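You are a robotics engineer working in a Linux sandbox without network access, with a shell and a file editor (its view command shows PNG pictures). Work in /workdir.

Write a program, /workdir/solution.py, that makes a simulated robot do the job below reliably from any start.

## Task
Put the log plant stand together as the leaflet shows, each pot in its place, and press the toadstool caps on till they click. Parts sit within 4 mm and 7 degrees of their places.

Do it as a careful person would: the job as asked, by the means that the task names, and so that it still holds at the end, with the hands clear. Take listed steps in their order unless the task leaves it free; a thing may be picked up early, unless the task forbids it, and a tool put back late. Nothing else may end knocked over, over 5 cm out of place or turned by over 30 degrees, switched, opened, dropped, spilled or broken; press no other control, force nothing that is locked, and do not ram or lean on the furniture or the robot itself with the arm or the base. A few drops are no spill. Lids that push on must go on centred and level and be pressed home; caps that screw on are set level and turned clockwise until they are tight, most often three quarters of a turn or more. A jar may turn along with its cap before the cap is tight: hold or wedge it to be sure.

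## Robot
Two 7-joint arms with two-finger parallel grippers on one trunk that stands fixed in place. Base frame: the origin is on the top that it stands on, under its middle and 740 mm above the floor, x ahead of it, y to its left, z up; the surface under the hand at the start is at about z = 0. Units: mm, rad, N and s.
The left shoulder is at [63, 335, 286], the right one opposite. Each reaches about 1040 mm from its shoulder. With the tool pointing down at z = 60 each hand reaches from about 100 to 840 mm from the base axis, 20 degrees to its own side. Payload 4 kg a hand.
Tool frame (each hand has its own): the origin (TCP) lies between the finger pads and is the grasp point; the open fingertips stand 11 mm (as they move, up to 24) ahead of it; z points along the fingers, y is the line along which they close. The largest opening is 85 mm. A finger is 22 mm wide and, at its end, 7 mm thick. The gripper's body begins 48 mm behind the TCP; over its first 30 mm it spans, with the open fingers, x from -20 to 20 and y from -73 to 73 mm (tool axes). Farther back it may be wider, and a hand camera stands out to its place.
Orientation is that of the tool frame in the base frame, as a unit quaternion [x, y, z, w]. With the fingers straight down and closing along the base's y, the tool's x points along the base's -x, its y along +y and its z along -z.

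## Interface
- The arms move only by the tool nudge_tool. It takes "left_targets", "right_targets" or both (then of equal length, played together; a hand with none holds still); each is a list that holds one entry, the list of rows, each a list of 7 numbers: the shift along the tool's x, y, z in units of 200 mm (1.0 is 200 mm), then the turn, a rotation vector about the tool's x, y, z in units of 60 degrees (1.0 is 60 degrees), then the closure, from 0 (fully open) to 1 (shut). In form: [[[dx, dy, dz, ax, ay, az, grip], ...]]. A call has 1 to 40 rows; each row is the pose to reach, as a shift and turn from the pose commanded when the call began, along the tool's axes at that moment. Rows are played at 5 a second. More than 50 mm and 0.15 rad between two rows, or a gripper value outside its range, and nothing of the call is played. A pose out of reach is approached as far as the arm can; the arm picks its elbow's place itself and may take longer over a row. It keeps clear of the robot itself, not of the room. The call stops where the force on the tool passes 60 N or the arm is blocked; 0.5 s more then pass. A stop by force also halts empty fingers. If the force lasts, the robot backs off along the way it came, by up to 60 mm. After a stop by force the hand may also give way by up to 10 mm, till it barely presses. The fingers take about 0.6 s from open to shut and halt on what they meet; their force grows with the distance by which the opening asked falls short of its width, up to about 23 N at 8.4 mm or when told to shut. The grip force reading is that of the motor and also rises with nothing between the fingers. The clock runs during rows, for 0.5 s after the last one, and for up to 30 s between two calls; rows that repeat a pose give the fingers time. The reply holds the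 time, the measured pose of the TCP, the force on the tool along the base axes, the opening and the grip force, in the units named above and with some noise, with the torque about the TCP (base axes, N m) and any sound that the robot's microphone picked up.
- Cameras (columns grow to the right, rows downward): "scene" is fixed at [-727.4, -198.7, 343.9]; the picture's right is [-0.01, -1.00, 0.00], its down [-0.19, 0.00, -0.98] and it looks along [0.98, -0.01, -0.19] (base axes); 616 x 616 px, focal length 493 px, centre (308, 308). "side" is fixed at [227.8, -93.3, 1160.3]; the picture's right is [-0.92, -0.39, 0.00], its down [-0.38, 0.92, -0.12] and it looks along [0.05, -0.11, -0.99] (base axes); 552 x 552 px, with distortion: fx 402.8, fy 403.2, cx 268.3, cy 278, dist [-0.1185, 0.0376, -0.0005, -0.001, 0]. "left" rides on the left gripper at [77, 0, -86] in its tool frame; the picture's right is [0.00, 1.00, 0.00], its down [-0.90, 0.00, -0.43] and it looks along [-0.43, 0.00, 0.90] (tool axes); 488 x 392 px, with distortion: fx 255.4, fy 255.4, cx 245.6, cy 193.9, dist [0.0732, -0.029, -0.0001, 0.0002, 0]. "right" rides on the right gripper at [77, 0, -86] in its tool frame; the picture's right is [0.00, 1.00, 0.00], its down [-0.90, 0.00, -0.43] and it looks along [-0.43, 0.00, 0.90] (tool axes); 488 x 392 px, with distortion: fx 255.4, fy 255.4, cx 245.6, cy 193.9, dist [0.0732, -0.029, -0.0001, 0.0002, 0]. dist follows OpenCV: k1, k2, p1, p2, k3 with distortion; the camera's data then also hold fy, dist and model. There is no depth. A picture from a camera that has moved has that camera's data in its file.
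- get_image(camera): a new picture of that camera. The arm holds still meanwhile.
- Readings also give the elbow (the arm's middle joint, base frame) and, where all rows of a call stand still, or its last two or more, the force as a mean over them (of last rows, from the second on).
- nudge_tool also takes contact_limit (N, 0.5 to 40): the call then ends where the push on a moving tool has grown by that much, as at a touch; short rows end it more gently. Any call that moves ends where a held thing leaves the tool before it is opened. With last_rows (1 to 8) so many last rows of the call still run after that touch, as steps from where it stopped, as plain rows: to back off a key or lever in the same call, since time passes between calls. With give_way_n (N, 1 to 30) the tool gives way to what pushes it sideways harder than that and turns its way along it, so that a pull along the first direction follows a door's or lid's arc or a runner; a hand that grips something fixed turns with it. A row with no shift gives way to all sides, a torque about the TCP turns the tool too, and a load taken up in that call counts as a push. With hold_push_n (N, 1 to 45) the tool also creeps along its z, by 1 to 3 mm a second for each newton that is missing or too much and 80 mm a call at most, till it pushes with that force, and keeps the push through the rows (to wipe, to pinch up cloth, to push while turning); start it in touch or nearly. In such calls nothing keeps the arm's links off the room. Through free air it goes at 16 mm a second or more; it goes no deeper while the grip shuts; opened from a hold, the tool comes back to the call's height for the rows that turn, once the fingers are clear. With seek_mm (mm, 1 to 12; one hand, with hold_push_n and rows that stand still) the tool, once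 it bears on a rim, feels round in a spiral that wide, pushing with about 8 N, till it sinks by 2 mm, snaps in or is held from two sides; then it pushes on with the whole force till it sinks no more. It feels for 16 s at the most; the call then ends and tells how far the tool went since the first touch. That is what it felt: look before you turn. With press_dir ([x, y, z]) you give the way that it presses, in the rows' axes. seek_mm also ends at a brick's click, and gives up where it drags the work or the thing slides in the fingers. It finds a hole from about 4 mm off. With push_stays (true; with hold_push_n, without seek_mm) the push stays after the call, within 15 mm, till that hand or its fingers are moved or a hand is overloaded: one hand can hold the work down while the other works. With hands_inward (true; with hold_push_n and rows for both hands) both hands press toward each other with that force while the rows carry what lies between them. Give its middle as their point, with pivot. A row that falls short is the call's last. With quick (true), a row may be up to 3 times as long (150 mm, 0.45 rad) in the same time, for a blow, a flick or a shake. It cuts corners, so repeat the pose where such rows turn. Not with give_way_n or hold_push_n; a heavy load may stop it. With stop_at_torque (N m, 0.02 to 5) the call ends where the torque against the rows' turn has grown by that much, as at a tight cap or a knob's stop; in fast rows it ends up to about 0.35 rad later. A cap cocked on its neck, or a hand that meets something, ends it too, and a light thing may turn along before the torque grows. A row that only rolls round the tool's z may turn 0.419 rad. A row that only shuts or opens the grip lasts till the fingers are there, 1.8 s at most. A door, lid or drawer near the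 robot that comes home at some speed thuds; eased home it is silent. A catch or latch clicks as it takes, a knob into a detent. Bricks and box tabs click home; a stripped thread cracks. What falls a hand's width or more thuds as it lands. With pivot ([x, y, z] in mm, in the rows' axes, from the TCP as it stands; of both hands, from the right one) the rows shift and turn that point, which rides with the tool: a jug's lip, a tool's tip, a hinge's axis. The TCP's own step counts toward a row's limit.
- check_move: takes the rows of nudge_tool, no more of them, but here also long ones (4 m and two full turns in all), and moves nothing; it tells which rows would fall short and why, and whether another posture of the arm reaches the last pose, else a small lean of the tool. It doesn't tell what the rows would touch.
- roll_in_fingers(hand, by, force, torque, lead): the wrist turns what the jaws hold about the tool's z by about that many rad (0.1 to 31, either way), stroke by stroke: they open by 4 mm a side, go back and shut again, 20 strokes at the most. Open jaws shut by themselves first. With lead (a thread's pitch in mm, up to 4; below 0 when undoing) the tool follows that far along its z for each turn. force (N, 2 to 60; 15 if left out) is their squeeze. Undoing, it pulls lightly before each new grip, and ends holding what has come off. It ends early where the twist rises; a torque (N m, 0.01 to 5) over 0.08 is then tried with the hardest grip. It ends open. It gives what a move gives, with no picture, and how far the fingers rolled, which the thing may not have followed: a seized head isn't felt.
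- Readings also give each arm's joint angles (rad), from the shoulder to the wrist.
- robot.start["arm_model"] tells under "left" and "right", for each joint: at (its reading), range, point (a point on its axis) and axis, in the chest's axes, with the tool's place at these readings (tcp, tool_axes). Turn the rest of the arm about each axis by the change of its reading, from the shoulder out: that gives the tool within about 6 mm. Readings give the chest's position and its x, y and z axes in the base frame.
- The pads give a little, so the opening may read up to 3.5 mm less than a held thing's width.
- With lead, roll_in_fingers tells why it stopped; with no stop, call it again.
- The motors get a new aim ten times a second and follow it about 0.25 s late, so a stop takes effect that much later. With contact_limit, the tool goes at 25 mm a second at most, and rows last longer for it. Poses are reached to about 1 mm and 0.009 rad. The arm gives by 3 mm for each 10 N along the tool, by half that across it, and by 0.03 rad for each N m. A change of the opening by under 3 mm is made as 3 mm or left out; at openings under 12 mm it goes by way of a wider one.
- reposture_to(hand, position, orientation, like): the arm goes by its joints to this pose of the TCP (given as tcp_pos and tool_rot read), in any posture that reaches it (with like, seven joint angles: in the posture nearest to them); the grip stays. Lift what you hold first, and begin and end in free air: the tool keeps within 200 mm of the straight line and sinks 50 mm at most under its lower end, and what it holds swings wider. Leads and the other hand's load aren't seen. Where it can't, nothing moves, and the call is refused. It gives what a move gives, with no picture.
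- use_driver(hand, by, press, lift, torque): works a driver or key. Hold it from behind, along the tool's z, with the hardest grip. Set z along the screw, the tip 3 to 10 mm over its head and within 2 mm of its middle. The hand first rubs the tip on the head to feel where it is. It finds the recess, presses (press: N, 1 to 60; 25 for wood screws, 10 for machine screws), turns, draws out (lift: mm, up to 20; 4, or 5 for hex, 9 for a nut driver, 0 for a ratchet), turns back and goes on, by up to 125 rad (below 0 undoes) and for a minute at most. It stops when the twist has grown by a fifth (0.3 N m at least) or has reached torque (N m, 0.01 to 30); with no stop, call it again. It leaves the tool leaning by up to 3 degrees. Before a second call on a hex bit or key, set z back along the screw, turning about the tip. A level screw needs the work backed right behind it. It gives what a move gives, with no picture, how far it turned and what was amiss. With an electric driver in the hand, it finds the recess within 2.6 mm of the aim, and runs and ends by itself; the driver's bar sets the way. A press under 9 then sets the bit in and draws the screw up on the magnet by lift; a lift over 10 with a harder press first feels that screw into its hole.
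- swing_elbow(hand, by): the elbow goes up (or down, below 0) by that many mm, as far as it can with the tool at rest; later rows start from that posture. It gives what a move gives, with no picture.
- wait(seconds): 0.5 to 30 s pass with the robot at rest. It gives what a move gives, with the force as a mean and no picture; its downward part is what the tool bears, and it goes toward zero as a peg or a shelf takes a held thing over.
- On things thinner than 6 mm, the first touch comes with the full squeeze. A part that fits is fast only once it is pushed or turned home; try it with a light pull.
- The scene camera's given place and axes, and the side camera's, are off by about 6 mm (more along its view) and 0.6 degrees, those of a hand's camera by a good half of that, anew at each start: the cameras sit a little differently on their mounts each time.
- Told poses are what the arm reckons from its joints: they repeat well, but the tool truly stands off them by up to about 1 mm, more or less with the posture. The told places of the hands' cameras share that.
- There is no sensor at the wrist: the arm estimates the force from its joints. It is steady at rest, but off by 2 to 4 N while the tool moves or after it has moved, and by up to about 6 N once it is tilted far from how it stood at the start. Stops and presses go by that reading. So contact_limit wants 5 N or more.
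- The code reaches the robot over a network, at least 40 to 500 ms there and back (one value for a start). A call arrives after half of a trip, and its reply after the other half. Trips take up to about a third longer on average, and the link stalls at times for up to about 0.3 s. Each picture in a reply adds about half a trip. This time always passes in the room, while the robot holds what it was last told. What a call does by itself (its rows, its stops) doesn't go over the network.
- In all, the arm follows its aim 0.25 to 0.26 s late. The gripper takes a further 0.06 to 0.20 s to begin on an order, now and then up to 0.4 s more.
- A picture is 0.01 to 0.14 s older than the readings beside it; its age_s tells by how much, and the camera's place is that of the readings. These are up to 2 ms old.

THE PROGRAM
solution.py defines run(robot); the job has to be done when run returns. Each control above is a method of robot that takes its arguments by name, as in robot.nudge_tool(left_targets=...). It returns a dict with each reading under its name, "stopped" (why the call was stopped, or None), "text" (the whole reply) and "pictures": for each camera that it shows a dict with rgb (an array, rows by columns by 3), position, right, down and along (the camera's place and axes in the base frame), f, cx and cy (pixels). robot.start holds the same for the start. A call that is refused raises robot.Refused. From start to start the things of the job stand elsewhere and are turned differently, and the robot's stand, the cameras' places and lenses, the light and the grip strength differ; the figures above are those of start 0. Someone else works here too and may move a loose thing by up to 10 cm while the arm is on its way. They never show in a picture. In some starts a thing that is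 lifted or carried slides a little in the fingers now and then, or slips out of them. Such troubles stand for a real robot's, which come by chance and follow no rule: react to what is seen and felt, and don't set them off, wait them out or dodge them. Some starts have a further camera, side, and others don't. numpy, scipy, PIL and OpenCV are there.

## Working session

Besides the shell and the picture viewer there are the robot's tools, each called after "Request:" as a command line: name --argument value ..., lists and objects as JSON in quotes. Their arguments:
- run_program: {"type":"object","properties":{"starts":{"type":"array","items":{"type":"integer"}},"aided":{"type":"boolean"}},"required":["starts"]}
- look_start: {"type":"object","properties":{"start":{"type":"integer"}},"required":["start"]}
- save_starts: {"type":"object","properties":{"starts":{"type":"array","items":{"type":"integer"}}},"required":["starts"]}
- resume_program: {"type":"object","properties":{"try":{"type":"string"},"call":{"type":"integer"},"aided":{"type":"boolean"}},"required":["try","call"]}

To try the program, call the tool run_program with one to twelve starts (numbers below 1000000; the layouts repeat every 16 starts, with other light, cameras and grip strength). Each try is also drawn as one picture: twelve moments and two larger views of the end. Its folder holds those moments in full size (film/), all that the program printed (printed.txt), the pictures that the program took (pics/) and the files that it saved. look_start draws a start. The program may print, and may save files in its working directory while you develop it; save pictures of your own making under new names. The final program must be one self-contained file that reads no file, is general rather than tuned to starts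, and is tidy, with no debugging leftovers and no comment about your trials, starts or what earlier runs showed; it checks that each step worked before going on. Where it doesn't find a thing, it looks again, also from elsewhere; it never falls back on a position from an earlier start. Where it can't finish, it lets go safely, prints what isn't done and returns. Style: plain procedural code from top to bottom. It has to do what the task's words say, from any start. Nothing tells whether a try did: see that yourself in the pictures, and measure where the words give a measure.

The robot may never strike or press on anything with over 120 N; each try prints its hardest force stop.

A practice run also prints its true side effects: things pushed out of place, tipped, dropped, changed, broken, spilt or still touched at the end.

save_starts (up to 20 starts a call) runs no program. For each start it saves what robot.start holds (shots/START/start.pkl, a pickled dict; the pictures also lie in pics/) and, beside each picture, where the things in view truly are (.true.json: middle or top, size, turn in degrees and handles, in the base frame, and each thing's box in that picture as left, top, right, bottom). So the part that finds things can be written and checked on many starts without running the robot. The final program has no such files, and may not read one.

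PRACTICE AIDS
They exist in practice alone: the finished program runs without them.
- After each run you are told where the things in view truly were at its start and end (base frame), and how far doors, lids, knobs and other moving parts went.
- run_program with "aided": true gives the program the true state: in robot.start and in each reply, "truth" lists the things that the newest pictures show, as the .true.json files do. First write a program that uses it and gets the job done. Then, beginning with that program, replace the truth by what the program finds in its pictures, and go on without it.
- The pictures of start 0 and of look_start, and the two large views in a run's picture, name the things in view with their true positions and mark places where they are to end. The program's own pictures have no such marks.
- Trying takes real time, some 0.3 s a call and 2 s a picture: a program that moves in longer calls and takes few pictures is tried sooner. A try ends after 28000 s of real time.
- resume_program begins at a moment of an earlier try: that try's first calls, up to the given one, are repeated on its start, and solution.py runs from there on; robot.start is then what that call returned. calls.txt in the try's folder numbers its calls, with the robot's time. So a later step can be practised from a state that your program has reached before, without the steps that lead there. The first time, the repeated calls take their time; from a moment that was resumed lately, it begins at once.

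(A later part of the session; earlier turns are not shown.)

```bash
cd /workdir; cat src/p6_job.py
```

```text
# ---------------------------------------------------------------- handling the parts

def go_over(job, ways, gap=None):
    """Takes an arm to the top of the best of these ways that it can get to, and gives that way; else None."""
    ways = sorted(ways, key=total_cost)
    for _ in range(5):
        if not ways:
            break
        way = ways[0]
        if gap is not None and abs(way.arm.gap - gap) > 3:
            slide(job, way.arm, closure=closure_for(gap))
        if travel(job, way.arm, way.top, [way.bottom]):
            way.arm.clear_z = way.position[2] + way.lift
            return way
        ways = [other for other in ways if other.arm is not way.arm or joint_distance(other.top, way.top) > 0.8]
    return None


def sight(job, arm, part):
    """Makes sure that a loose part is near the hand, and brings its pose up to date; tells whether it is as thought."""
    fit = best_pose(job, part, [look(job, arm.hand)])
    if not is_there(fit) or fit.kind != part.kind:
        raise Setback("the %s is not where it was" % part.kind)
    as_thought = fit.axis @ part.axis > 0.94 and np.linalg.norm(middle_of(fit) - middle_of(part)) < 8
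    part.foot, part.axis = fit.foot, fit.axis
    return as_thought


def fit_held(job, arm, view, freedom):
    return fit_part(job, held_part(arm), [view], [np.ones_like(view.free)], freedom)


def take(job, way):
    """Goes down on a part, looking at it on the way, grips it, measures it in the fingers and lifts it."""
    arm, part = way.arm, way.part
    over_part = min(hull_of(part)[:, 2].max() + 36 - way.position[2], way.lift)
    for height, pace in ((over_part, {}), (0, GENTLY), (0, GENTLY)):
        if not sight(job, arm, part):
            return rise(job, arm)
        target = grip_positions(part, way.tool) + height * UP
        if np.linalg.norm(target - arm.aim) > 1.5:
            move(job, arm, target, way.tool, **pace)
    slide(job, arm, closure=1)
    if abs(arm.gap - SHAPES[part.kind]["width"]) > 5:
        slide(job, arm, closure=closure_for(open_gap(part.kind)))
        raise Setback("the fingers missed the %s" % part.kind)
    forget(job, part)
    arm.held = in_hand(part, arm.position, arm.rot)
    arm.held.foot[1] = 0
    fit = fit_held(job, arm, look(job, arm.hand), resting_freedom(part, 2))
    if fit.edges > 0.25:
        arm.held = in_hand(fit, arm.position, arm.rot)
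    rise(job, arm)


def push_clear(job, parts):
    """Pushes one of these parts, which the fingers don't get round, out into the open; tells whether it could."""
    for yaws, tilts in ((YAWS[::6], TILTS[:5]), (YAWS[::2], TILTS[1:8])):
        way = go_over(job, [way for part in parts for way in ways_to_push(job, part, yaws, tilts)], 0)
        if way is not None:
            break
    else:
        return False
    job.stale = True
    move(job, way.arm, way.position + 45 * UP, way.tool)
    move(job, way.arm, way.position, **GENTLY)
    slide(job, way.arm, way.position + way.stroke, step=3, contact_limit=8)
    move(job, way.arm, way.position)
    rise(job, way.arm)
    return True


def fetch(job, step):
    """Takes a part for this step. First, though, what is in the way, has fallen or is badly placed is put elsewhere."""
    loose = [part for part in job.parts if part.step is None]
    strays = [part for part in loose if to_slab(job, middle_of(part) * [1, 1, 0]) < 0]
    hemmed_in = [part for part in loose if part.kind != STEPS[step][0] and gets_hemmed_in(job, part)]
    wanted = [part for part in loose if part.kind == STEPS[step][0]]
    standing = [part for part in wanted if part.axis[2] > 0.99]
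    for parts, errand in ((strays, None), (hemmed_in, None), (standing, step), (wanted, None)):
        way = parts and go_over(job, plan_grips(job, parts, None if errand is None else seat_of(job, errand)),
                                max(open_gap(part.kind) for part in parts))
        if way:
            way.arm.errand = errand
            return take(job, way)
        if errand is None and push_clear(job, parts):
            return
    raise Setback("no hand gets at the %s" % STEPS[step][0])


def check_hold(job, arm, view):
    """Measures how the held part has slid in the fingers; tells whether it is still held as it was taken."""
    if has_lost(arm):
        raise Setback("the %s left the hand" % arm.held.kind)
    slid = fit_held(job, arm, view, [[0, 0, 8, 0, 0, 0]])
    pad = np.array([[*(5 * arm.rot[:, 0]), 0, 0, 0], [*(6 * arm.rot[:, 2]), 0, 0, 0], [0, 0, 0, *(0.15 * arm.rot[:, 1])]])
    turned = fit_held(job, arm, view, pad)
    best = turned if turned.merit > slid.merit + 0.3 else slid
    if best.edges > 0.25:
        arm.held = in_hand(best, arm.position, arm.rot)
    return best is slid


def release(job, arm):
    slide(job, arm, closure=closure_for(open_gap(arm.held.kind)))
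    if arm.gap < SHAPES[arm.held.kind]["width"] + 8:
        take_readings(job, job.robot.wait(seconds=1))
    arm.held = None
    rise(job, arm)


def stands_off(job, arm, step):
    """How far the held part is above its seat."""
    check_hold(job, arm, look(job, arm.hand))
    return held_part(arm).foot[2] - seat_of(job, step)[2]


def seat(job, arm):
    """Carries the held part over its seat, feels it down onto it, lets go and sees that it sits."""
    step, kind = arm.errand, arm.held.kind
    way = None
    if step in open_steps(job) and abs(arm.gap - SHAPES[kind]["width"]) < 5:
        way = go_over(job, ways_to_set(job, arm, arm.held, seat_of(job, step)[None]))
    if way is None:
        arm.errand = None
        return
    for height, doubt in ((SHAPES[kind]["socket"] + 14, 2), (None, 1)):
        view = look(job, arm.hand)
        if not check_hold(job, arm, view) or track_slab(job, [view], doubt) > 8:
            return rise(job, arm)
        target = set_positions(arm.held, seat_of(job, step), way.tool)
        move(job, arm, np.append(target[:2], arm.aim[2]) if height is None else target + height * UP, way.tool)
    clicks = job.clicks
    slide(job, arm, target - 5 * UP, step=4, contact_limit=6)
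    slide(job, arm, np.append(arm.aim[:2], target[2] - 5), step=2, contact_limit=10 if kind == "cap" else 14)
    if stands_off(job, arm, step) > 3.5:
        slide(job, arm, dwell=10, hold_push_n=10, seek_mm=4, press_dir=(-UP @ arm.aim_rot).tolist())
        if stands_off(job, arm, step) > 3.5:
            arm.errand = None
            raise Setback("the %s did not go onto its seat" % kind)
    part = make_part(kind, seat_of(job, step), UP, step)
    job.parts.append(part)
    release(job, arm)
    part.clicked = job.clicks > clicks
    view = look(job, arm.hand)
    track_slab(job, [view], 2)
    if not is_seated(job, part, [view]):
        raise Setback("the %s doesn't seem to sit on its seat" % kind)
    job.unease = 0


def set_down(job, arm):
    """Stands the held part on a free place of the table; if it can't be turned far enough, it topples upright."""
    check_hold(job, arm, look(job, arm.hand))
    for righted in (1, 1, 0.9, 0.75, 0.4, 0):
        way = go_over(job, ways_to_set(job, arm, arm.held, free_places(job), righted=righted))
        if way is not None:
            break
    else:
        raise Setback("there is no place to set the %s down" % arm.held.kind)
    move(job, arm, way.position + 25 * UP, way.tool)
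    slide(job, arm, way.position - 3 * UP, step=3, contact_limit=7)
    if has_lost(arm):
        raise Setback("the %s left the hand" % arm.held.kind)
    part = make_part(arm.held.kind, middle_of(held_part(arm)) * [1, 1, 0])
    job.parts.append(part)
    release(job, arm)
    sight(job, arm, part)


def press(job, cap):
    """Presses a cap with shut fingertips, a little harder each time, till it clicks."""
    way = go_over(job, ways_to_press(job, cap), 0)
    if way is None:
        raise Setback("no hand gets at the cap")
    arm, offset = way.arm, way.position - cap.foot
    move(job, arm, way.position + 25 * UP, way.tool)
    view = look(job, arm.hand)
    if track_slab(job, [view], 1) > 8:
        return rise(job, arm)
    if not is_seated(job, cap, [view]):
        raise Setback("the cap is not on its stalk")
    move(job, arm, cap.foot + offset + 8 * UP, way.tool)
    clicks, at_rest = job.clicks, arm.force[2]
    slide(job, arm, cap.foot + offset - 3 * UP, step=2, contact_limit=10)
    for _ in range(7):
        if job.clicks > clicks or arm.force[2] - at_rest > 36 or arm.position[2] < (cap.foot + offset)[2] - 7:
            break
        slide(job, arm, arm.aim - 2.5 * UP)
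    rise(job, arm)
    cap.clicked, cap.presses = job.clicks > clicks, cap.presses + 1
    job.stale = not cap.clicked and cap.presses == 1


# ---------------------------------------------------------------- the job

def next_step(job):
    """The first of the leaflet's steps that is left and can be done, or None."""
    loose = [part.kind for part in job.parts if part.step is None]
    steps = [step for step in open_steps(job) if STEPS[step][0] in loose]
    steps += [cap.step for cap in job.parts if cap.kind == "cap" and cap.step is not None and not cap.clicked and cap.presses < 3]
    return min((step for step in steps if job.tries[step] < MOST_TRIES), default=None)


def advance(job):
    """Does the next thing that is to be done; False when nothing is left."""
    holder = next((arm for arm in job.arms.values() if arm.held is not None), None)
    step = next_step(job)
    in_doubt = (step is None and not job.checked) or (missing_kinds(job) and job.vain_searches < 3)
    if not job.ready:
        get_bearings(job)
        job.ready, job.stale, job.unease = True, False, 0
    elif job.stale or (holder is None and in_doubt):
        take_stock(job)
        job.stale, job.checked = False, holder is None
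    elif holder is not None and holder.errand is None:
        set_down(job, holder)
    elif holder is not None:
        job.tries[holder.errand] += 1
        seat(job, holder)
    elif step is not None:
        job.tries[step] += 1
        job.checked = False
        cap = next((part for part in job.parts if part.step == step), None)
        fetch(job, step) if cap is None else press(job, cap)
    else:
        return False
    return True


def recover(job):
    """After a setback: lets things come to rest and takes the hands up and clear."""
    job.stale, job.unease = True, job.unease + 1
    take_readings(job, job.robot.wait(seconds=2))
    for arm in job.arms.values():
        if has_lost(arm):
            arm.held = None
        if arm.clear_z > arm.position[2] + 4:
            slide(job, arm, np.append(arm.aim[:2], arm.clear_z))


def let_go(job, arm):
    """Lowers what a hand still holds till it rests, opens, and goes back up."""
    arm.clear_z = arm.aim[2]
    for _ in range(3):
        if slide(job, arm, np.append(arm.aim[:2], max(arm.aim[2] - 190, 10)), step=5, contact_limit=7)["stopped"]:
            break
    slide(job, arm, closure=closure_for(open_gap(arm.held.kind)))
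    slide(job, arm, np.append(arm.aim[:2], arm.clear_z))


def run(robot):
    job = SimpleNamespace(
        robot=robot, arms={hand: make_arm(robot.start, hand) for hand in HANDS}, random=np.random.default_rng(0),
        models={kind: make_model(shape["profile"]) for kind, shape in SHAPES.items()},
        leaflet=None, wall=None, wall_doubt=0.07, floor=130, slab=None, parts=[],
        ready=False, stale=False, checked=False, unease=0, vain_searches=0, clicks=0, tries=[0] * len(STEPS))
    take_readings(job, robot.start)
    for arm in job.arms.values():
        arm.aim, arm.aim_rot = arm.position, arm.rot
    for _ in range(150):
        try:
            if job.unease > 15 or not advance(job):
                break
        except Setback as setback:
            print("Setback:", setback)
            recover(job)
    for arm in job.arms.values():
        if arm.held is not None:
            let_go(job, arm)
    done = [part.step for part in job.parts if part.kind != "cap" or part.clicked]
    undone = ["%s (%s peg)" % STEPS[step][:2] for step in range(len(STEPS)) if step not in done]
    print("Not done: " + ", ".join(undone) if undone else "The plant stand is put together.")
```

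```bash
cd /workdir; cat src/p3a_view.py src/p3b_model.py
```

```text
# ---------------------------------------------------------------- pictures

def make_view(picture):
    view = SimpleNamespace(
        rgb=picture["rgb"], told_eye=np.array(picture["position"], float),
        told_axes=np.column_stack([picture["right"], picture["down"], picture["along"]]),
        focal=np.array([picture["f"], picture.get("fy") or picture["f"]]), centre=np.array([picture["cx"], picture["cy"]]),
        dist=np.zeros(5) if picture.get("dist") is None else np.array(picture["dist"]))
    return remount(view, np.zeros(6))


def look(job, camera):
    view = make_view(listen(job, job.robot.get_image(camera=camera))["pictures"][camera])
    view.hand = camera if camera in HANDS else None
    if view.hand:
        arm = job.arms[camera]
        view.told_eye = arm.position + arm.rot @ CAMERA_AT
        develop(remount(view, arm.mount), arm.white)
    mask_robot(job, view)
    return view


def remount(view, mount):
    """Corrects the camera's told place by a shift and a turn along its own axes."""
    view.eye = view.told_eye + view.told_axes @ mount[:3]
    view.axes = view.told_axes @ Rotation.from_rotvec(mount[3:]).as_matrix()
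    return view


def project(view, points):
    """The pixels that show these points; points behind the camera land outside the picture."""
    seen = (points - view.eye) @ view.axes
    depth = np.maximum(seen[..., 2], np.hypot(seen[..., 0], seen[..., 1]) / 1.5 + 1e-6)
    x, y = seen[..., 0] / depth, seen[..., 1] / depth
    k1, k2, p1, p2, k3 = view.dist
    r2 = x * x + y * y
    gain = 1 + r2 * (k1 + r2 * (k2 + r2 * k3))
    return np.stack([x * gain + 2 * p1 * x * y + p2 * (r2 + 2 * x * x),
                     y * gain + 2 * p2 * x * y + p1 * (r2 + 2 * y * y)], -1) * view.focal + view.centre


def pick(image, pixels):
    """The image's values between its pixels; zero outside of it."""
    flat = pixels.reshape(-1, 2).astype(np.float32)
    padded = np.vstack([flat, np.zeros((-len(flat) % 256 or 256, 2), np.float32)]).reshape(-1, 256, 2)
    values = cv2.remap(image, padded, None, cv2.INTER_LINEAR)
    return values.reshape(-1, *image.shape[2:])[:len(flat)].reshape(pixels.shape[:-1] + image.shape[2:])


def blurred(image, width):
    return cv2.GaussianBlur(np.float32(image), (0, 0), width)


def table_colour(views):
    """The colour that the table top has in this camera: the commonest light, nearly grey one."""
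    rgb = np.vstack([blurred(view.rgb, 1.5)[::4, ::4].reshape(-1, 3) for view in views])
    chroma = chroma_of(rgb) / (rgb.mean(1, keepdims=True) + 8)
    light = (rgb.mean(1) > 0.6 * np.percentile(rgb.mean(1), 90)) & (np.abs(chroma - [0.05, 0.1]).max(1) < 0.17)
    middle = np.median(chroma[light], 0)
    return np.median(rgb[light & (np.abs(chroma - middle).max(1) < 0.06)], 0)


def chroma_of(rgb):
    return np.stack([rgb[..., 0] - rgb[..., 1], (rgb[..., 0] + rgb[..., 1]) / 2 - rgb[..., 2]], -1)


def develop(view, white):
    """Adds maps to a view: how well each pixel fits each colour, its edges, and its woody warmth."""
    rgb = blurred(view.rgb, 0.8) / np.float32(white)
    light, chroma = rgb.mean(-1) + 0.06, chroma_of(rgb)
    red, yellow = np.moveaxis(chroma / light[..., None], -1, 0)
    level = np.log(light)
    bleaching = 0.085 * np.clip(level, -0.7, 0.5)
    view.colours = np.empty((len(COLOURS), *light.shape), np.uint8)
    for i, (name, (hue, least, most, darkest, brightest)) in enumerate(COLOURS.items()):
        c, s = np.float32(np.cos(np.radians(hue))), np.float32(np.sin(np.radians(hue)))
        along, across = red * c + yellow * s + (most < 0.2) * bleaching, yellow * c - red * s
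        nearest = np.clip(along, least, most)
        spread = 0.012 + 0.005 / light + (0.25 if name in ("leaf", "moss", "soil") else 0.08) * np.abs(nearest)
        off = (np.hypot(along - nearest, across) / spread) ** 2 + ((level - np.clip(level, darkest, brightest)) / 0.4) ** 2
        view.colours[i] = (120 if name == "white" else 200) * np.exp(-off / 2) + 0.5
    layers = np.dstack([light, 2.5 * chroma])
    local = blurred(light, 3)[..., None] * 8
    gx, gy = cv2.Sobel(layers, -1, 1, 0) / local, cv2.Sobel(layers, -1, 0, 1) / local
    tensor = np.dstack([(gx * gx).sum(-1), (gx * gy).sum(-1), (gy * gy).sum(-1)])
    view.edges = tensor / (blurred(np.sqrt(tensor[..., 0] + tensor[..., 2]), 4)[..., None] + 0.03) ** 2
    view.warmth = rgb[..., 0] - rgb[..., 2]
    return view


def vote(fits):
    """Values of a colour map as votes for that colour, from -1 to 1."""
    return np.float32(fits) / 100 - 1


def blot(view, mask, points):
    """Clears the mask where the body that these points span shows."""
    if ((points - view.eye) @ view.axes[:, 2]).max() > 5:
        cv2.fillConvexPoly(mask, cv2.convexHull(np.int32(np.round(project(view, points)))), 0)


def blot_balls(view, mask, centres, radii):
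    for centre, radius in zip(centres, radii):
        span = np.linalg.norm(centre - view.eye)
        sight = (centre - view.eye) / span
        if span > radius + 5 and sight @ view.axes[:, 2] > 0.62 - radius / span:
            blot(view, mask, centre + circle(sight, radius * span / np.sqrt(span ** 2 - radius ** 2), 12))


def hull_of(part, margin=0.0):
    shape = SHAPES[part.kind]
    rim = part.foot + circle(part.axis, shape["radius"] + margin, 14)
    return np.vstack([rim, rim + shape["height"] * part.axis])


def mask_robot(job, view):
    """Notes which pixels are free of the arms, of what they hold and of the mast."""
    view.free = np.ones(view.rgb.shape[:2], np.float32)
    for arm in job.arms.values():
        balls = hand_balls(arm.gap, arm.held)
        centres, radii = link_balls(forward(arm, arm.q)[2])
        blot_balls(view, view.free, centres[0], radii - 4)
        blot_balls(view, view.free, arm.shoulder * [1, 1, 0] + np.arange(30, 290, 40)[:, None] * UP, [50] * 7)
        blot_balls(view, view.free, arm.position + balls[:, :3] @ arm.rot.T, balls[:, 3] + 3)
    blot(view, view.free, np.vstack([50 * ring(14), 50 * ring(14) + 72 * UP]))
    blot(view, view.free, np.array([(x, y, z) for x in (-120, 72) for y in (-28, 28) for z in (72, 95.0)]))
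    rise = np.arange(0, 760, 20)[:, None]
    blot_balls(view, view.free, [-5, 0, 95] + rise * [-0.25, 0, 1], [22] * len(rise))


def mask_of(job, view, behind=None):
    """The pixels that are free of the robot, the leaflet and the known parts; or only of those in front of a part."""
    mask = view.free.copy()
    face = [(x, y, z) for x in np.linspace(-218, 218, 9) for y, z in ((-106, 0), (-28, 136), (52, 272), (100, 0))]
    if behind is None:
        blot(view, mask, on_table(job.leaflet, np.array(face)[:, :2], np.array(face)[:, 2]))
    for part in job.parts:
        if behind is None or hides(part, middle_of(behind), view.eye):
            blot(view, mask, hull_of(part, 1.0))
    return mask


def hides(part, point, eye):
    return np.linalg.norm(middle_of(part) - eye) < np.linalg.norm(point - eye) and to_part(point, part) > 0


# ---------------------------------------------------------------- how the parts look

def make_model(profile):
    """Points on a part's faces and rims, its profile's slopes, and a mask of its inside by radius and height."""
    corners = np.array([(0, 0)] + [corner[:2] for corner in profile], float)
    runs = np.diff(corners, axis=0)
    normals = unit(runs[:, ::-1] * [1, -1])
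    faces, rims, slopes = [], [], []
    for i, (_, _, colour) in enumerate(profile):
        length = np.linalg.norm(runs[i])
        count = int(np.ceil(length / 2.5))
        crisp = colour not in ("soil", "leaf")
        for r, z in corners[i] + runs[i] * (np.arange(count)[:, None] + 0.5) / count:
            out = ring(max(3, int(r * 1.8)), len(faces))
            area = 2 * np.pi * r * length / count / len(out)
            patches = [(*(r * o + z * UP), *(normals[i, 0] * o + normals[i, 1] * UP), area, list(COLOURS).index(colour)) for o in out]
            faces += patches * (6 if colour == "hole" and r < 0.7 * runs[i, 0] else 1)
            slopes += [(r, z, *normals[i])] * crisp
        r, z = corners[i + 1]
        if r > 0 and crisp:
            sharp = normals[i] @ normals[i + 1] < 0.8 or colour != profile[i + 1][2]
            rims += [(*(r * o + z * UP), *np.cross(UP, o), *(normals[i, 0] * o + normals[i, 1] * UP),
                      *(normals[i + 1, 0] * o + normals[i + 1, 1] * UP), sharp) for o in ring(int(r * 2.5))]
    solid = cv2.fillPoly(np.zeros((500, 130), np.uint8), [np.int32(corners * 4)], 1)
    solid = cv2.erode(solid, np.ones((5, 5), np.uint8)) * (np.arange(500) > 2)[:, None]
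    faces = np.random.default_rng(0).permutation(np.array(faces))
    return SimpleNamespace(faces=faces, rims=np.array(rims), slopes=np.array(slopes), solid=np.float32(solid))


def ring(count, phase=0.0):
    angles = phase + np.arange(count) * 2 * np.pi / count
    return np.column_stack([np.cos(angles), np.sin(angles), 0 * angles])


def frames_of(axes):
    """Rotations whose third columns are these axes."""
    first = unit(np.cross(axes, np.where(np.abs(axes[..., 2:]) > 0.7, [0.0, 1.0, 0.0], UP)))
    return np.stack([first, np.cross(axes, first), axes], -1)


def in_sight(model, points, eye):
    """Which of these points of a part the part itself doesn't hide from the eye; all in the part's frame."""
    way = points[:, None] + unit(eye - points)[:, None] * np.geomspace(1.5, 60, 14)[:, None]
    return pick(model.solid, 4 * np.stack([np.hypot(way[..., 0], way[..., 1]), way[..., 2]], -1)).max(1) < 0.5


def outlines(model, eye):
    """Points on the edges that a part shows to the eye, and the way that each edge runs; in the part's frame."""
    r, z, out, up = model.slopes.T
    cosine = (out * r - up * (eye[2] - z)) / (out * np.hypot(*eye[:2]) + 1e-9)
    below, above = (np.sum(model.rims[:, k:k + 3] * (eye - model.rims[:, :3]), 1) > 0 for k in (6, 9))
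    edges = [model.rims[(below != above) | (below & (model.rims[:, 12] > 0)), :6]]
    for sign in (1, -1):
        angle = np.arctan2(eye[1], eye[0]) + sign * np.arccos(np.clip(cosine, -1, 1))
        points = np.column_stack([r * np.cos(angle), r * np.sin(angle), z])
        normals = np.column_stack([out * np.cos(angle), out * np.sin(angle), up])
        edges.append(np.hstack([points, unit(np.cross(normals, eye - points))])[np.abs(cosine) < 1])
    edges = np.vstack(edges)
    edges = edges[in_sight(model, edges[:, :3], eye)]
    return edges[:, :3], edges[:, 3:]


def middle_of(part):
    return part.foot + part.axis * SHAPES[part.kind]["height"] / 2


def looks_of(job, part, view, mask):
    """The edges and patches of colour that the view should show of the part, and the share of it in sight."""
    model, frame = job.models[part.kind], frames_of(part.axis)
    eye = (view.eye - part.foot) @ frame
    points, runs = outlines(model, eye)
    points, runs = part.foot + points @ frame.T, runs @ frame.T
    pixels = project(view, points)
    clear = pick(mask, pixels) > 0.9
    runs = unit(project(view, points + runs) - pixels)[clear]
    faces = model.faces[:500]
    areas = faces[:, 6] * np.sum(faces[:, 3:6] * unit(eye - faces[:, :3]), 1)
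    shown = np.flatnonzero(areas > 0)[:200]
    shown = shown[in_sight(model, faces[shown, :3], eye)]
    patches = part.foot + faces[shown, :3] @ frame.T
    weights = areas[shown] / areas[shown].sum() * (pick(mask, project(view, patches)) > 0.9)
    return SimpleNamespace(view=view, points=np.vstack([points[clear], patches]), runs=runs, weights=weights,
                           colours=faces[shown, 7].astype(int), share=weights.sum(), edge_count=len(points))


def agreement(looks, middle, moves):
    """How well the picture's edges and colours agree with these looks, after each small shift and turn."""
    view, count = looks.view, len(looks.runs)
    points = looks.points + moves[:, None, :3] + np.cross(moves[:, None, 3:], looks.points - middle)
    pixels = project(view, points)
    xx, xy, yy = np.moveaxis(pick(view.edges, pixels[:, :count]), -1, 0)
    x, y = looks.runs.T
    along = np.maximum(xx * x * x + 2 * xy * x * y + yy * y * y, 0)
    edges = (np.sqrt(np.maximum(xx + yy - along, 0)) - np.sqrt(along)).sum(1) / looks.edge_count
    colours = sum(vote(pick(view.colours[c], pixels[:, count:][:, looks.colours == c])) @ looks.weights[looks.colours == c]
                  for c in np.unique(looks.colours))
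    return edges, colours


def fit_part(job, part, views, masks, freedom, rounds=6):
    """The pose near the part's own that best fits the views; freedom's rows are its likely shifts and turns."""
    part = make_part(part.kind, part.foot, part.axis)
    freedom = np.array(freedom, float)
    moved = np.zeros(len(freedom))
    for reach in list(np.geomspace(1.2, 0.15 / np.abs(freedom[:, :3]).max(), rounds)) + [0]:
        looks = [looks_of(job, part, view, mask) for view, mask in zip(views, masks)]
        looks = [one for one in looks if one.share > 0.25]
        part.seen = sum(one.share for one in looks)
        part.edges = part.colours = 0.0
        if not looks:
            break
        tries = job.random.normal(0, reach, (50 * len(freedom) + 20 if reach else 1, len(freedom)))
        tries[0] = 0
        middle = middle_of(part)
        edges, colours = np.sum([agreement(one, middle, tries @ freedom) for one in looks], 0) / part.seen
        best = np.argmax(edges + colours - 0.02 * np.sum((moved + tries) ** 2, 1))
        moved += tries[best]
        shift, turn = np.split(tries[best] @ freedom, 2)
        part.axis = Rotation.from_rotvec(turn).apply(part.axis)
        part.foot = middle + shift - part.axis * SHAPES[part.kind]["height"] / 2
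        part.edges, part.colours = edges[best], colours[best]
    part.merit = part.edges + part.colours
    return part


def on_the_flat(spread):
    return spread * np.eye(6)[:2]
```

```bash
cd /workdir; cat src/p3c_room.py src/p3d_parts.py; cat dev/spy.py dev/inj.py dev/rp.py dev/v2.py
```

```text
# ---------------------------------------------------------------- finding the leaflet, the wall and the slab

def search_flat(job, score, middle, spread, count, size):
    """The pose (x, y, yaw) that scores best, and its score: many are tried, and the best are varied ever less."""
    poses = np.array(middle) + np.array(spread) * job.random.uniform(-1, 1, (count, 3))
    for step, keep in zip((20, 14, 9, 6, 4, 2, 0), (120, 60, 30, 15, 8, 4, 1)):
        scores = np.concatenate([score(some.T[..., None]) for some in np.array_split(poses, len(poses) // 500 + 1)])
        best = poses[np.argsort(-scores)[:keep]]
        poses = np.vstack([best, np.repeat(best, 20, 0) + job.random.normal(0, step, (20 * keep, 3)) * [1, 1, 1 / size]])
    return best[0], scores.max()


def darkness_of(view):
    return -np.log(blurred(view.rgb[..., 2], (0.008 if view.hand else 0.012) * view.focal[0]) + 15)


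def search_leaflet(job, views, middle, spread, count):
    """The leaflet's pose within this range, or None if the views don't show it."""
    across, up = (a.ravel() for a in np.meshgrid(np.arange(-202, 205, 15), np.arange(8, 305, 15)))
    printed = np.max([dark * np.clip((1 - np.hypot((across - u) / a, (up - v) / b)) * min(a, b) / 12 + 0.5, 0, 1)
                      for u, v, a, b, dark in DRAWINGS], 0)
    maps = [np.dstack([darkness_of(view), view.free]) for view in views]

    def score(poses):
        points = np.float32(on_table(poses, np.column_stack([across, up / 2 - 100]), 0.866 * up))
        total = 0
        for view, image in zip(views, maps):
            dark, free = np.moveaxis(pick(image, project(view, points)), -1, 0)
            free = free > 0.999
            shown = free.sum(1, keepdims=True) + 1e-6
            a, b = ((v - (v * free).sum(1, keepdims=True) / shown) * free for v in (dark, printed))
            likeness = (a * b).sum(1) / np.sqrt(((a * a).sum(1) + 1) * ((b * b).sum(1) + 1))
            total += likeness * np.abs(likeness) * shown[:, 0] / len(up)
        return total

    pose, best = search_flat(job, score, middle, spread, count, 170)
    return pose if best > 0.3 else None


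def find_wall(job, views):
    """The line, behind the leaflet, where the light table top meets the dark wall, and by how much it may be askew."""
    along = np.arange(-800, 800, 10.0)
    guess = np.append(on_table(job.leaflet, (0, 120))[:2], job.leaflet[2])
    maps = [np.dstack([darkness_of(view), mask_of(job, view)]) for view in views]

    def score(poses):
        total = -np.abs(in_frame(guess, on_table(poses, (0, 0)))[:, 0]).sum(1) / 4 - 60 * np.abs(poses[2, :, 0] - guess[2])
        for view, image in zip(views, maps):
            front, back = (pick(image, project(view, on_table(poses, np.column_stack([along, 0 * along + y])))) for y in (-9, 9))
            free = np.minimum(front[..., 1], back[..., 1]) > 0.999
            total += (np.clip(back[..., 0] - front[..., 0], 0, 1.3) * free).sum(1) * (1 if view.hand else 0.5)
        return total

    pose, best = search_flat(job, score, guess, (30, 30, 0.08), 600, 600)
    return (pose, 0.01) if best > 20 else (guess, 0.05)


def slab_outline():
    """Points round the slab's pale face, and the outward way at each."""
    radius = CubicSpline(np.arange(0, 361, 10), SLAB_RADII + SLAB_RADII[:1], bc_type="periodic")
    points = radius(np.arange(144) * 2.5)[:, None] * ring(144)[:, :2]
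    return points, unit(np.roll(points, -1, 0) - np.roll(points, 1, 0))[:, ::-1] * [1, -1]


def search_slab(job, views, middle, spread):
    """Roughly where the slab lies within this area; None if the views don't show it."""
    points, outward = slab_outline()
    spots = np.vstack([points[::6] - 7 * outward[::6], points[3::6] + 14 * outward[3::6], points[::18] / 2,
                       SLAB_LEAF + 4 * ring(4)[:, :2]])
    weights = np.repeat([[1, 0], [-0.6, 0], [1, 0], [0, 2]], [24, 24, 8, 4], 0)
    maps = [np.dstack([vote(view.colours[list(COLOURS).index(name)]) * mask_of(job, view) for name in ("tan", "moss")]) for view in views]

    def score(poses):
        placed = on_table(poses, spots, SLAB_TOP)
        return sum((pick(image, project(view, placed)) * weights).sum((1, 2)) for view, image in zip(views, maps))

    pose, best = search_flat(job, score, (*middle, 0), (spread, spread, np.pi), int(spread ** 2 / 25) + 2000, 40)
    return pose if best > 22 else None


def slab_edges(view, mask, slab, reach):
    """The outline's points at which the wood's edge shows within reach, how far out, and how many are in sight."""
    points, outward = slab_outline()
    steps = np.arange(-reach - 2, reach + 2.1, 0.25)
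    pixels = project(view, on_table(slab, points[:, None] + steps[:, None] * outward[:, None], SLAB_TOP))
    warmth, in_view = pick(view.warmth, pixels), pick(mask, pixels).min(1) > 0.99
    drop, steps = warmth[:, :-8] - warmth[:, 8:], steps[4:-4]
    steepest = steps[drop.argmax(1)]
    weights = np.maximum(drop - drop.max(1, keepdims=True) / 2, 0) * (np.abs(steps - steepest[:, None]) < 2.5)
    found = in_view & (np.abs(steepest) < reach + 1) & (drop.max(1) > 0.06)
    return points[found], outward[found], (weights @ steps)[found] / weights[found].sum(1), in_view.sum()


def fit_slab(job, views, slab, doubt, calibrate=False):
    """Fits the slab's outline to the views, from a pose that may be off by doubt.

    With calibrate, the cameras' mounts are fitted too, and a small error in the arm's pose at each view.
    Gives the pose, and for each view the number of points in sight and the share of them that fit."""
    masks = [mask_of(job, view) for view in views]
    spreads = np.concatenate([[doubt, doubt, doubt / 100], np.repeat([3.5, 0.0075] * 2 + [0.5, 0.0015] * len(views), 3) * calibrate])
    state = np.zeros(len(spreads))
    nudges = np.diag([0.1, 0.1, 0.001] + [0.1] * 3 + [0.001] * 3)
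    for reach in np.geomspace(max(2.5 * doubt, 3), 2, 20 if calibrate else 7):
        rows, misses, fits = [np.eye(len(state))], [-state], []
        change = state * spreads
        for i, (view, mask) in enumerate(zip(views, masks)):
            shared, own = 3 + 6 * HANDS.index(view.hand) + np.arange(6), 15 + 6 * i + np.arange(6)
            pose, mount = slab + change[:3], job.arms[view.hand].mount * (not calibrate) + change[shared] + change[own]
            points, outward, off, count = slab_edges(remount(view, mount), mask, pose, reach)
            at, across, along = (project(view, on_table(pose, points + way, SLAB_TOP)) for way in (0, outward, outward[:, ::-1] * [1, -1]))
            normal = unit(along - at)[:, ::-1] * [1, -1]
            miss = off * np.sum((across - at) * normal, 1)
            slopes = [np.sum((project(remount(view, mount + d[3:]), on_table(pose + d[:3], points, SLAB_TOP)) - at) * normal, 1) / d.sum()
                      for d in nudges]
            row = np.zeros((len(points), len(state)))
            row[:, np.concatenate([[0, 1, 2], shared, own])] = np.column_stack(slopes + slopes[3:])
            weight = 1 / (0.8 * np.hypot(1, off / (0.25 * reach)))
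            rows.append(row * spreads * weight[:, None])
            misses.append(miss * weight)
            fits.append((count, np.sum(np.abs(off) < 1) / max(count, 1), np.abs(state[own]).max()))
            remount(view, mount)
        state += np.linalg.lstsq(np.vstack(rows), np.concatenate(misses), rcond=None)[0]
    change = state * spreads
    counts, shares, strains = np.array(fits).T
    return SimpleNamespace(pose=slab + change[:3], mounts=change[3:15].reshape(2, 6), counts=counts, shares=shares, strains=strains)


# ---------------------------------------------------------------- finding the parts

def make_part(kind, foot, axis=UP, step=None):
    """A part; step is the number of the leaflet's step that it fills, or None while it is loose."""
    return SimpleNamespace(kind=kind, foot=foot, axis=axis, step=step, clicked=False, presses=0)


def foot_height(kind, axis):
    """How high the middle of a part's foot is above the surface on which the part rests with this axis."""
    radii, heights = np.array([corner[:2] for corner in SHAPES[kind]["profile"]]).T
    return np.max(radii * np.hypot(*axis[:2]) - heights * axis[2])


def rest_axes(kind, yaw=0.0):
    """The ways in which a part may come to rest."""
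    tilts = np.radians(list(SHAPES[kind]["rests"]))
    return np.vstack([np.sin(tilt) * ring(16 if np.sin(tilt) > 0.1 else 1, yaw) + np.cos(tilt) * UP for tilt in tilts])


def sureness(fit):
    """A fit's merit as a share of what puts it beyond doubt."""
    rests = SHAPES[fit.kind]["rests"]
    return fit.merit / rests[min(rests, key=lambda tilt: abs(np.cos(np.radians(tilt)) - fit.axis[2]))]


def floor_at(job, points):
    """The points on the table, or on the slab, that lie under these."""
    under = points * [1, 1, 0]
    return under + SLAB_TOP * (to_slab(job, under + UP) < 0)[..., None] * UP


def colour_votes(job, kind, views, masks, feet, axis):
    """How well the views' colours agree with a part that has its foot at each of these places."""
    faces, frame = job.models[kind].faces[:90], frames_of(axis)
    colours = faces[:, 7].astype(int)
    votes, seen = np.zeros(len(feet)), np.zeros(len(feet))
    for view, mask in zip(views, masks):
        which = np.flatnonzero(pick(mask, project(view, feet + axis * SHAPES[kind]["height"] / 2)) > 0)
        areas = np.maximum(unit(view.eye - feet[which]) @ frame @ faces[:, 3:6].T, 0) * faces[:, 6]
        pixels = project(view, feet[which, None] + faces[:, :3] @ frame.T)
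        weights = areas / areas.sum(1, keepdims=True) * pick(mask, pixels)
        seen[which] += weights.sum(1)
        for c in np.unique(colours):
            votes[which] += np.sum(vote(pick(view.colours[c], pixels[:, colours == c])) * weights[:, colours == c], 1)
    return (votes - 0.3) / (seen + 0.3)


def likely_places(job, kind, views, masks, cells, axes):
    """Parts of this kind, at the places among these cells where the colours speak for one, the likeliest first."""
    faces = job.models[kind].faces
    telling = faces[~np.isin(faces[:, 7], [list(COLOURS).index(name) for name in ("white", "hole", "soil")])]
    key = np.average(telling[:, 2], weights=telling[:, 6])
    hints = [np.dstack([vote(cv2.dilate(view.colours[np.unique(telling[:, 7]).astype(int)].max(0), np.ones((5, 5)))) * mask, mask])
             for view, mask in zip(views, masks)]
    floors = floor_at(job, cells)
    found, hinted = [], {}
    for axis in axes:
        height = round(foot_height(kind, axis) + key * axis[2], 1)
        if height not in hinted:
            hint, seen = sum(pick(image, project(view, floors + height * UP)) for view, image in zip(views, hints)).T
            hinted[height] = floors[hint > 0.4 - 0.3 * seen] + height * UP
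        feet = hinted[height] - key * axis
        votes = colour_votes(job, kind, views, masks, feet, axis)
        found += [(votes[i], make_part(kind, feet[i], axis)) for i in np.argsort(-votes)[:600] if votes[i] > -0.35]
    places = []
    for _, part in sorted(found, key=lambda one: -one[0]):
        if all(np.linalg.norm(middle_of(part) - middle_of(other)) > 1.3 * SHAPES[kind]["radius"] for other in places):
            places.append(part)
    return places


def resting_freedom(part, spread):
    """The shifts and turns that a part's pose may be off by while it rests on something."""
    if abs(part.axis[2]) > 0.99:
        return on_the_flat(spread)
    across = unit(np.cross(UP, part.axis))
    return np.vstack([on_the_flat(spread), [0, 0, 0.3 * spread, 0, 0, 0], [0, 0, 0, *(0.04 * spread * UP)], [0, 0, 0, *(0.02 * spread * across)]])


def refit(job, part, views, freedom):
    """Fits a part to the three nearest views that show it."""
    middle = middle_of(part)
    views = [view for view in views if pick(view.free, project(view, middle[None]))[0] > 0.9] or views[:1]
    views = sorted(views, key=lambda view: np.linalg.norm(view.eye - middle))[:6]
    masks = [mask_of(job, view, part) for view in views]
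    best = np.argsort([pick(mask, project(view, middle[None]))[0] < 0.9 for view, mask in zip(views, masks)], kind="stable")[:3]
    return fit_part(job, part, [views[i] for i in best], [masks[i] for i in best], freedom)


def best_pose(job, part, views):
    """Fits a loose part as it is, and takes another log, or way of resting or leaning, where that is clearly better."""
    part = refit(job, part, views, resting_freedom(part, 4))
    for kind in [kind for kind in LOGS if kind != part.kind and part.kind in LOGS]:
        other = refit(job, make_part(kind, part.foot, part.axis), views, resting_freedom(part, 4))
        part = other if other.edges > part.edges + 0.15 and other.seen > 0.85 * part.seen and other.colours > 0.2 else part
    first = best = part
    height, floor = SHAPES[part.kind]["height"], floor_at(job, middle_of(first))
    for axis in rest_axes(part.kind, np.arctan2(first.axis[1], first.axis[0])):
        if first.edges < 0.55 or abs(axis @ first.axis) > 0.9:
            other = make_part(part.kind, floor + foot_height(part.kind, axis) * UP - axis * [1, 1, 0] * height / 2, axis)
            other = refit(job, other, views, resting_freedom(other, 7))
            best = other if other.merit > max(best.merit, first.merit + 0.1) else best
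    if best.seen > 1.5:
        leaning = refit(job, best, views, ANY_WAY * [1, 1, 1, 2, 2, 0])
        best = leaning if leaning.merit > best.merit + 0.2 and leaning.axis @ best.axis < 0.985 else best
    return best


# ================================================================ development wrapper
import pickle,time,traceback,sys
KIND={'toadstool stalk':'stalk','toadstool cap':'cap','log saucer':'saucer'}
LOG=[]; REP=[]; G=SimpleNamespace(job=None,stage='',keep=False)
np.set_printoptions(linewidth=220,suppress=True,precision=2)
class Spy:
    def __init__(s,robot): s.r=robot; s.start=robot.start; s.Refused=robot.Refused; s.last=robot.start; s.truth=robot.start.get('truth'); s.n=0
    def __getattr__(s,name):
        f=getattr(s.r,name)
        def call(**kw):
            s.n+=1
            try: r=f(**kw)
            except s.Refused as e:
                if 'like' in kw: REP.append(dict(kw,n=s.n,q0=s.last[kw['hand']+'_joint angles'],q1=None,other=s.last[HANDS[kw['hand']=='left']+'_joint angles'],gap=s.last[kw['hand']+'_finger_gap'],why=str(e)))
                print('REFUSED',s.n,name,e,np.round(kw.get('like',[]),2)); raise
            if 'like' in kw: REP.append(dict(kw,n=s.n,q0=s.last[kw['hand']+'_joint angles'],q1=r[kw['hand']+'_joint angles'],other=s.last[HANDS[kw['hand']=='left']+'_joint angles'],gap=s.last[kw['hand']+'_finger_gap'],why=r['stopped'],dt=r['time_s']-s.last['time_s']))
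            if 'truth' in r: s.truth=r['truth']
            if 'time_s' in r:
                s.last=r
                h=kw.get('hand') or ('left' if 'left_targets' in kw else 'right')
                extra=[l for l in r['text'].split('\n') if not l.startswith(('stopped','time_s','left_','right_','chest','left joints','right joints'))]
                opt={k:v for k,v in kw.items() if k not in('left_targets','right_targets','hand','position','orientation','like','press_dir')}
                dq=np.abs(np.array(kw['like'])-r[h+'_joint angles']).max().round(2) if 'like' in kw else ''
                print('   ',s.n,name[:5],h[0],r['time_s'],r[h+'_tcp_pos'],'F',r[h+'_ft_force'],'gap',r[h+'_finger_gap'],r[h+'_finger_force'],dq,opt or '',extra or '','STOP '+r['stopped'].replace('the force on the tool changed by as much as was asked','contact')[:90].split('; the commanded')[0] if r['stopped'] else '')
            elif name=='get_image':
                j=G.job; cam=kw['camera']
                if 'heard' in r['text']: print('HEARD IN PICTURE',r['text'])
                state=None if j is None else pickle.dumps(dict(parts=j.parts,slab=j.slab,leaflet=j.leaflet,wall=j.wall,arms={h:dict(mount=a.mount,white=a.white,held=a.held) for h,a in j.arms.items()}))
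                p=dict(r['pictures'][cam]); p.pop('rgb') if not G.keep else None
                LOG.append(dict(n=s.n,sum=int(r['pictures'][cam]['rgb'].sum()),pic=p,cam=cam,tag=G.stage,state=state,read={k:v for k,v in s.last.items() if k not in('pictures','truth','arm_model')},truth=r.get('truth')))
            return r
        return call
def true_of(kind,middle):
    T=[t for t in G.job.robot.truth or [] if KIND.get(t['name'],t['name'])==kind]
    if not T: return ''
    t=min(T,key=lambda t:np.linalg.norm(np.array(t['centre'])-middle))
    return 'err %s tilt %s'%((middle-t['centre']).round(1),t['tilt'])
def say_part(p):
    s='%s mid %s tilt %.0f'%(p.kind,middle_of(p).round(0),np.degrees(np.arccos(np.clip(p.axis[2],-1,1))))
    if hasattr(p,'merit'): s+=' e%.2f c%.2f s%.1f'%(p.edges,p.colours,p.seen)
    return s+' '+true_of(p.kind,middle_of(p))
def hook(name,before=None,after=None,stage=False):
    f=globals()[name]
    def g(*a,**k):
        old=G.stage
        if stage: G.stage=name
        if before: before(*a,**k)
        t=time.process_time()
        try: r=f(*a,**k)
        finally: G.stage=old
        if after: after(r,time.process_time()-t,*a,**k)
        return r
    globals()[name]=g
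def slab_err(pose):
    for t in G.job.robot.truth or []:
        if 'slab' in t['name']:
            d=(pose-[*t['centre'][:2],np.radians(t['yaw'])])*[1,1,57.3]; d[2]=(d[2]+180)%360-180; return d.round(1)
def set_job(job): G.job=job
hook('advance',before=set_job)
for nm in ('get_bearings','take_stock','set_down','press','survey','look_round','find_leaflet','recover'): hook(nm,before=lambda *a,nm=nm,**k:print('>>',nm,'pic',len(LOG)),stage=True)
hook('fetch',before=lambda job,step:print('>> fetch',step,STEPS[step],'pic',len(LOG)),stage=True)
hook('seat',before=lambda job,arm:print('>> seat',arm.errand,arm.hand,'pic',len(LOG)),stage=True)
hook('go_over',after=lambda w,t,job,ways,*a:print('  way',len(ways),None if w is None else (w.arm.hand,'tilt',round(float(np.degrees(righting_tilt(UP@w.tool)[0]))),'cost',round(float(w.cost),1),'lift',int(w.lift)),'cpu %.1f'%t))
hook('least_seen',after=lambda r,t,*a:print('  least_seen',r[0].round(),'%.2f'%r[1]))
hook('plan_grips',after=lambda r,t,*a:print('  plan_grips',len(r),'cpu %.1f'%t))
hook('fit_slab',after=lambda f,t,*a,**k:print('  slab',f.pose.round(2),'err',slab_err(f.pose),'n',f.counts.astype(int),'sh',f.shares,'cpu %.1f'%t,*(['\n    strains',f.strains.round(1),'mounts',(f.mounts/[1,1,1,.003,.003,.003]).round(1).tolist()] if k.get('calibrate') else [])))
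hook('search_flat',after=lambda r,t,*a:print('  search_flat',r[0].round(2),round(float(r[1]),2),'cpu %.1f'%t))
hook('candidates',after=lambda r,t,job,views,fallen:print('  candidates fallen' if fallen else '  candidates',len(views),'cpu %.1f'%t,*['\n      '+say_part(p) for p in r[:(8 if fallen else 17)]]))
hook('search_parts',after=lambda r,t,job,views,vis:print('  FOUND cpu %.1f missing'%t,missing_kinds(job),'visited',np.round(vis[-1:]),'hunches',np.round(r[:3]).tolist(),*['\n      '+say_part(p) for p in job.parts if p.step is None and p.axis[2]<0.99]))
hook('is_seated',after=lambda r,t,job,part,views:print('  is_seated',r,say_part(part)))
hook('sight',after=lambda r,t,job,arm,part:None if r else print('  SIGHT changed',say_part(part)))
hook('best_pose',after=lambda r,t,job,part,views:print('    best moved',(middle_of(r)-middle_of(part)).round(1),say_part(r)) if len(views)==1 or r.axis[2]<1 else None)
_fit=fit_part
def fit_part(job,part,views,masks,freedom,*a):
    r=_fit(job,part,views,masks,freedom,*a)
    if sys._getframe(1).f_code.co_name =='fit_held' or sys._getframe(2).f_code.co_name=='is_seated': print('    fit',len(freedom),'moved',(middle_of(r)-middle_of(part)).round(1),say_part(r))
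    return r
_run=run
def run(robot):
    t=time.time(); c=time.process_time()
    try: _run(Spy(robot))
    except Exception: print('CRASH',traceback.format_exc())
    import resource; print('REAL %.0f CPU %.0f pics %d MB %d'%(time.time()-t,time.process_time()-c,len(LOG),resource.getrusage(0).ru_maxrss/1024))
    pickle.dump(LOG,open('log.pkl','wb')); pickle.dump(REP,open('rep.pkl','wb')); print('\n'*3000)


# ---------------- forced drops
I=SimpleNamespace(R=None,left=3,p=0.3,kinds={'saucer':1.3,'cap':1.3})
_run_path=run_path
def run_path(job,arm,path):
    if I.R is None: I.R=np.random.default_rng(int(job.robot.start['pictures']['left']['rgb'].sum()))
    R=I.R
    if not(G.stage=='seat' and arm.held is not None and I.left>0 and R.random()<I.p*I.kinds.get(arm.held.kind,0.8)): return _run_path(job,arm,path)
    I.left-=1; kind=arm.held.kind
    qs=np.vstack([between(a,b,0.05) for a,b in zip([arm.q]+path,path)]); f=max(0,R.uniform(-0.3,0.7)); k=int(f*len(qs))
    if k>2:
        ends=np.cumsum([len(between(a,b,0.05)) for a,b in zip([arm.q]+path,path)])
        _run_path(job,arm,[p for p,e in zip(path,ends) if e<k]+[qs[k]])
    for k in range(12):
        lean=R.uniform(0.5,1.2) if kind in('cap','saucer') else R.uniform(0.2,0.6)
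        turn=np.array([0,lean*R.choice([-1,1,1]),0]); q=arm.q; good=True
        for s in np.linspace(0,1,7)[1:]:
            q,ok=follow(arm,q,arm.aim,arm.aim_rot@Rotation.from_rotvec(s*turn).as_matrix())
            good&=bool(ok[0] and joint_room(arm,q)[0]>0.1 and clearance(job,arm,q,hand_balls(85,arm.held))[0]>10)
        if good: slide(job,arm,arm.aim,arm.aim_rot@Rotation.from_rotvec(turn).as_matrix()); break
    print('INJECT',kind,middle_of(held_part(arm)).round(),'lean',np.degrees(np.arccos(held_part(arm).axis[2])).round())
    slide(job,arm,closure=0); slide(job,arm,closure=1)
    raise Setback('injected drop of the '+kind)
"""replay of logs written by dev/spy.py"""
import sys; sys.path.insert(0,'/workdir/dev')
from world import *
import time
NS=types.SimpleNamespace
np.set_printoptions(linewidth=220,suppress=True,precision=2)
def rlog(run):
    L=pickle.load(open(f'/workdir/runs/{run}/log.pkl','rb'))
    num=lambda f:int(f.split('/')[-1].split('_')[0])
    F=sorted([f for f in glob.glob(f'/workdir/runs/{run}/pics/*.png') if num(f)>0],key=num)[-len(L):]
    for f,e in zip(F,L): e['file']=f; e['pic'].pop('rgb',None); e['run']=run
    return L
def rgb_of(e): return np.ascontiguousarray(cv2.imread(e['file'])[...,::-1])
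def new_job(S,run):
    n=int(run.split('start')[1].split('_')[0])%16
    job=true_job(S,n); job.random=np.random.default_rng(0)
    if not hasattr(S,'_models'): S._models={k:S.make_model(v['profile']) for k,v in S.SHAPES.items()}
    job.models=S._models; return job
def restore(S,job,e):
    st=pickle.loads(e['state']); job.parts,job.slab,job.leaflet,job.wall=st['parts'],st['slab'],st['leaflet'],st['wall']
    for h,a in job.arms.items(): a.__dict__.update(st['arms'][h])
    S.take_readings(job,e['read'])
def view_at(S,job,e,like=None):
    restore(S,job,e)
    if like is not None:
        st=pickle.loads(like['state'])
        for h,a in job.arms.items(): a.mount,a.white=st['arms'][h]['mount'],st['arms'][h]['white']
    job.robot=NS(get_image=lambda camera:dict(text='',pictures={camera:dict(e['pic'],rgb=rgb_of(e))}))
    return S.look(job,e['cam'])
def draw(S,job,im,v,p,col=(0,255,255),Z=1):
    fr=S.frames_of(p.axis); pts,_=S.outlines(job.models[p.kind],(v.eye-p.foot)@fr)
    for q in (S.project(v,pts@fr.T+p.foot)+0.5)*Z-0.5:
        if np.abs(q).max()<3000: cv2.circle(im,tuple(np.int32(q*16)),8*Z,col,-1,cv2.LINE_AA,4)
from rp import *
L=rlog(sys.argv[1]); ims=[]
for i in eval(sys.argv[2]):
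    im=rgb_of(L[i]); cv2.putText(im,f"{i} {L[i]['cam']} {L[i]['tag']}",(5,18),0,0.6,(255,255,0),2); ims.append(im)
sheet(ims,int(sys.argv[3]) if len(sys.argv)>3 else 3,'/workdir/view/v.png')
```

```bash
cd /workdir; cat src/p*.py > solution.py; python -c "import ast;ast.parse(open('solution.py').read())"
```

```text
(no output)
```

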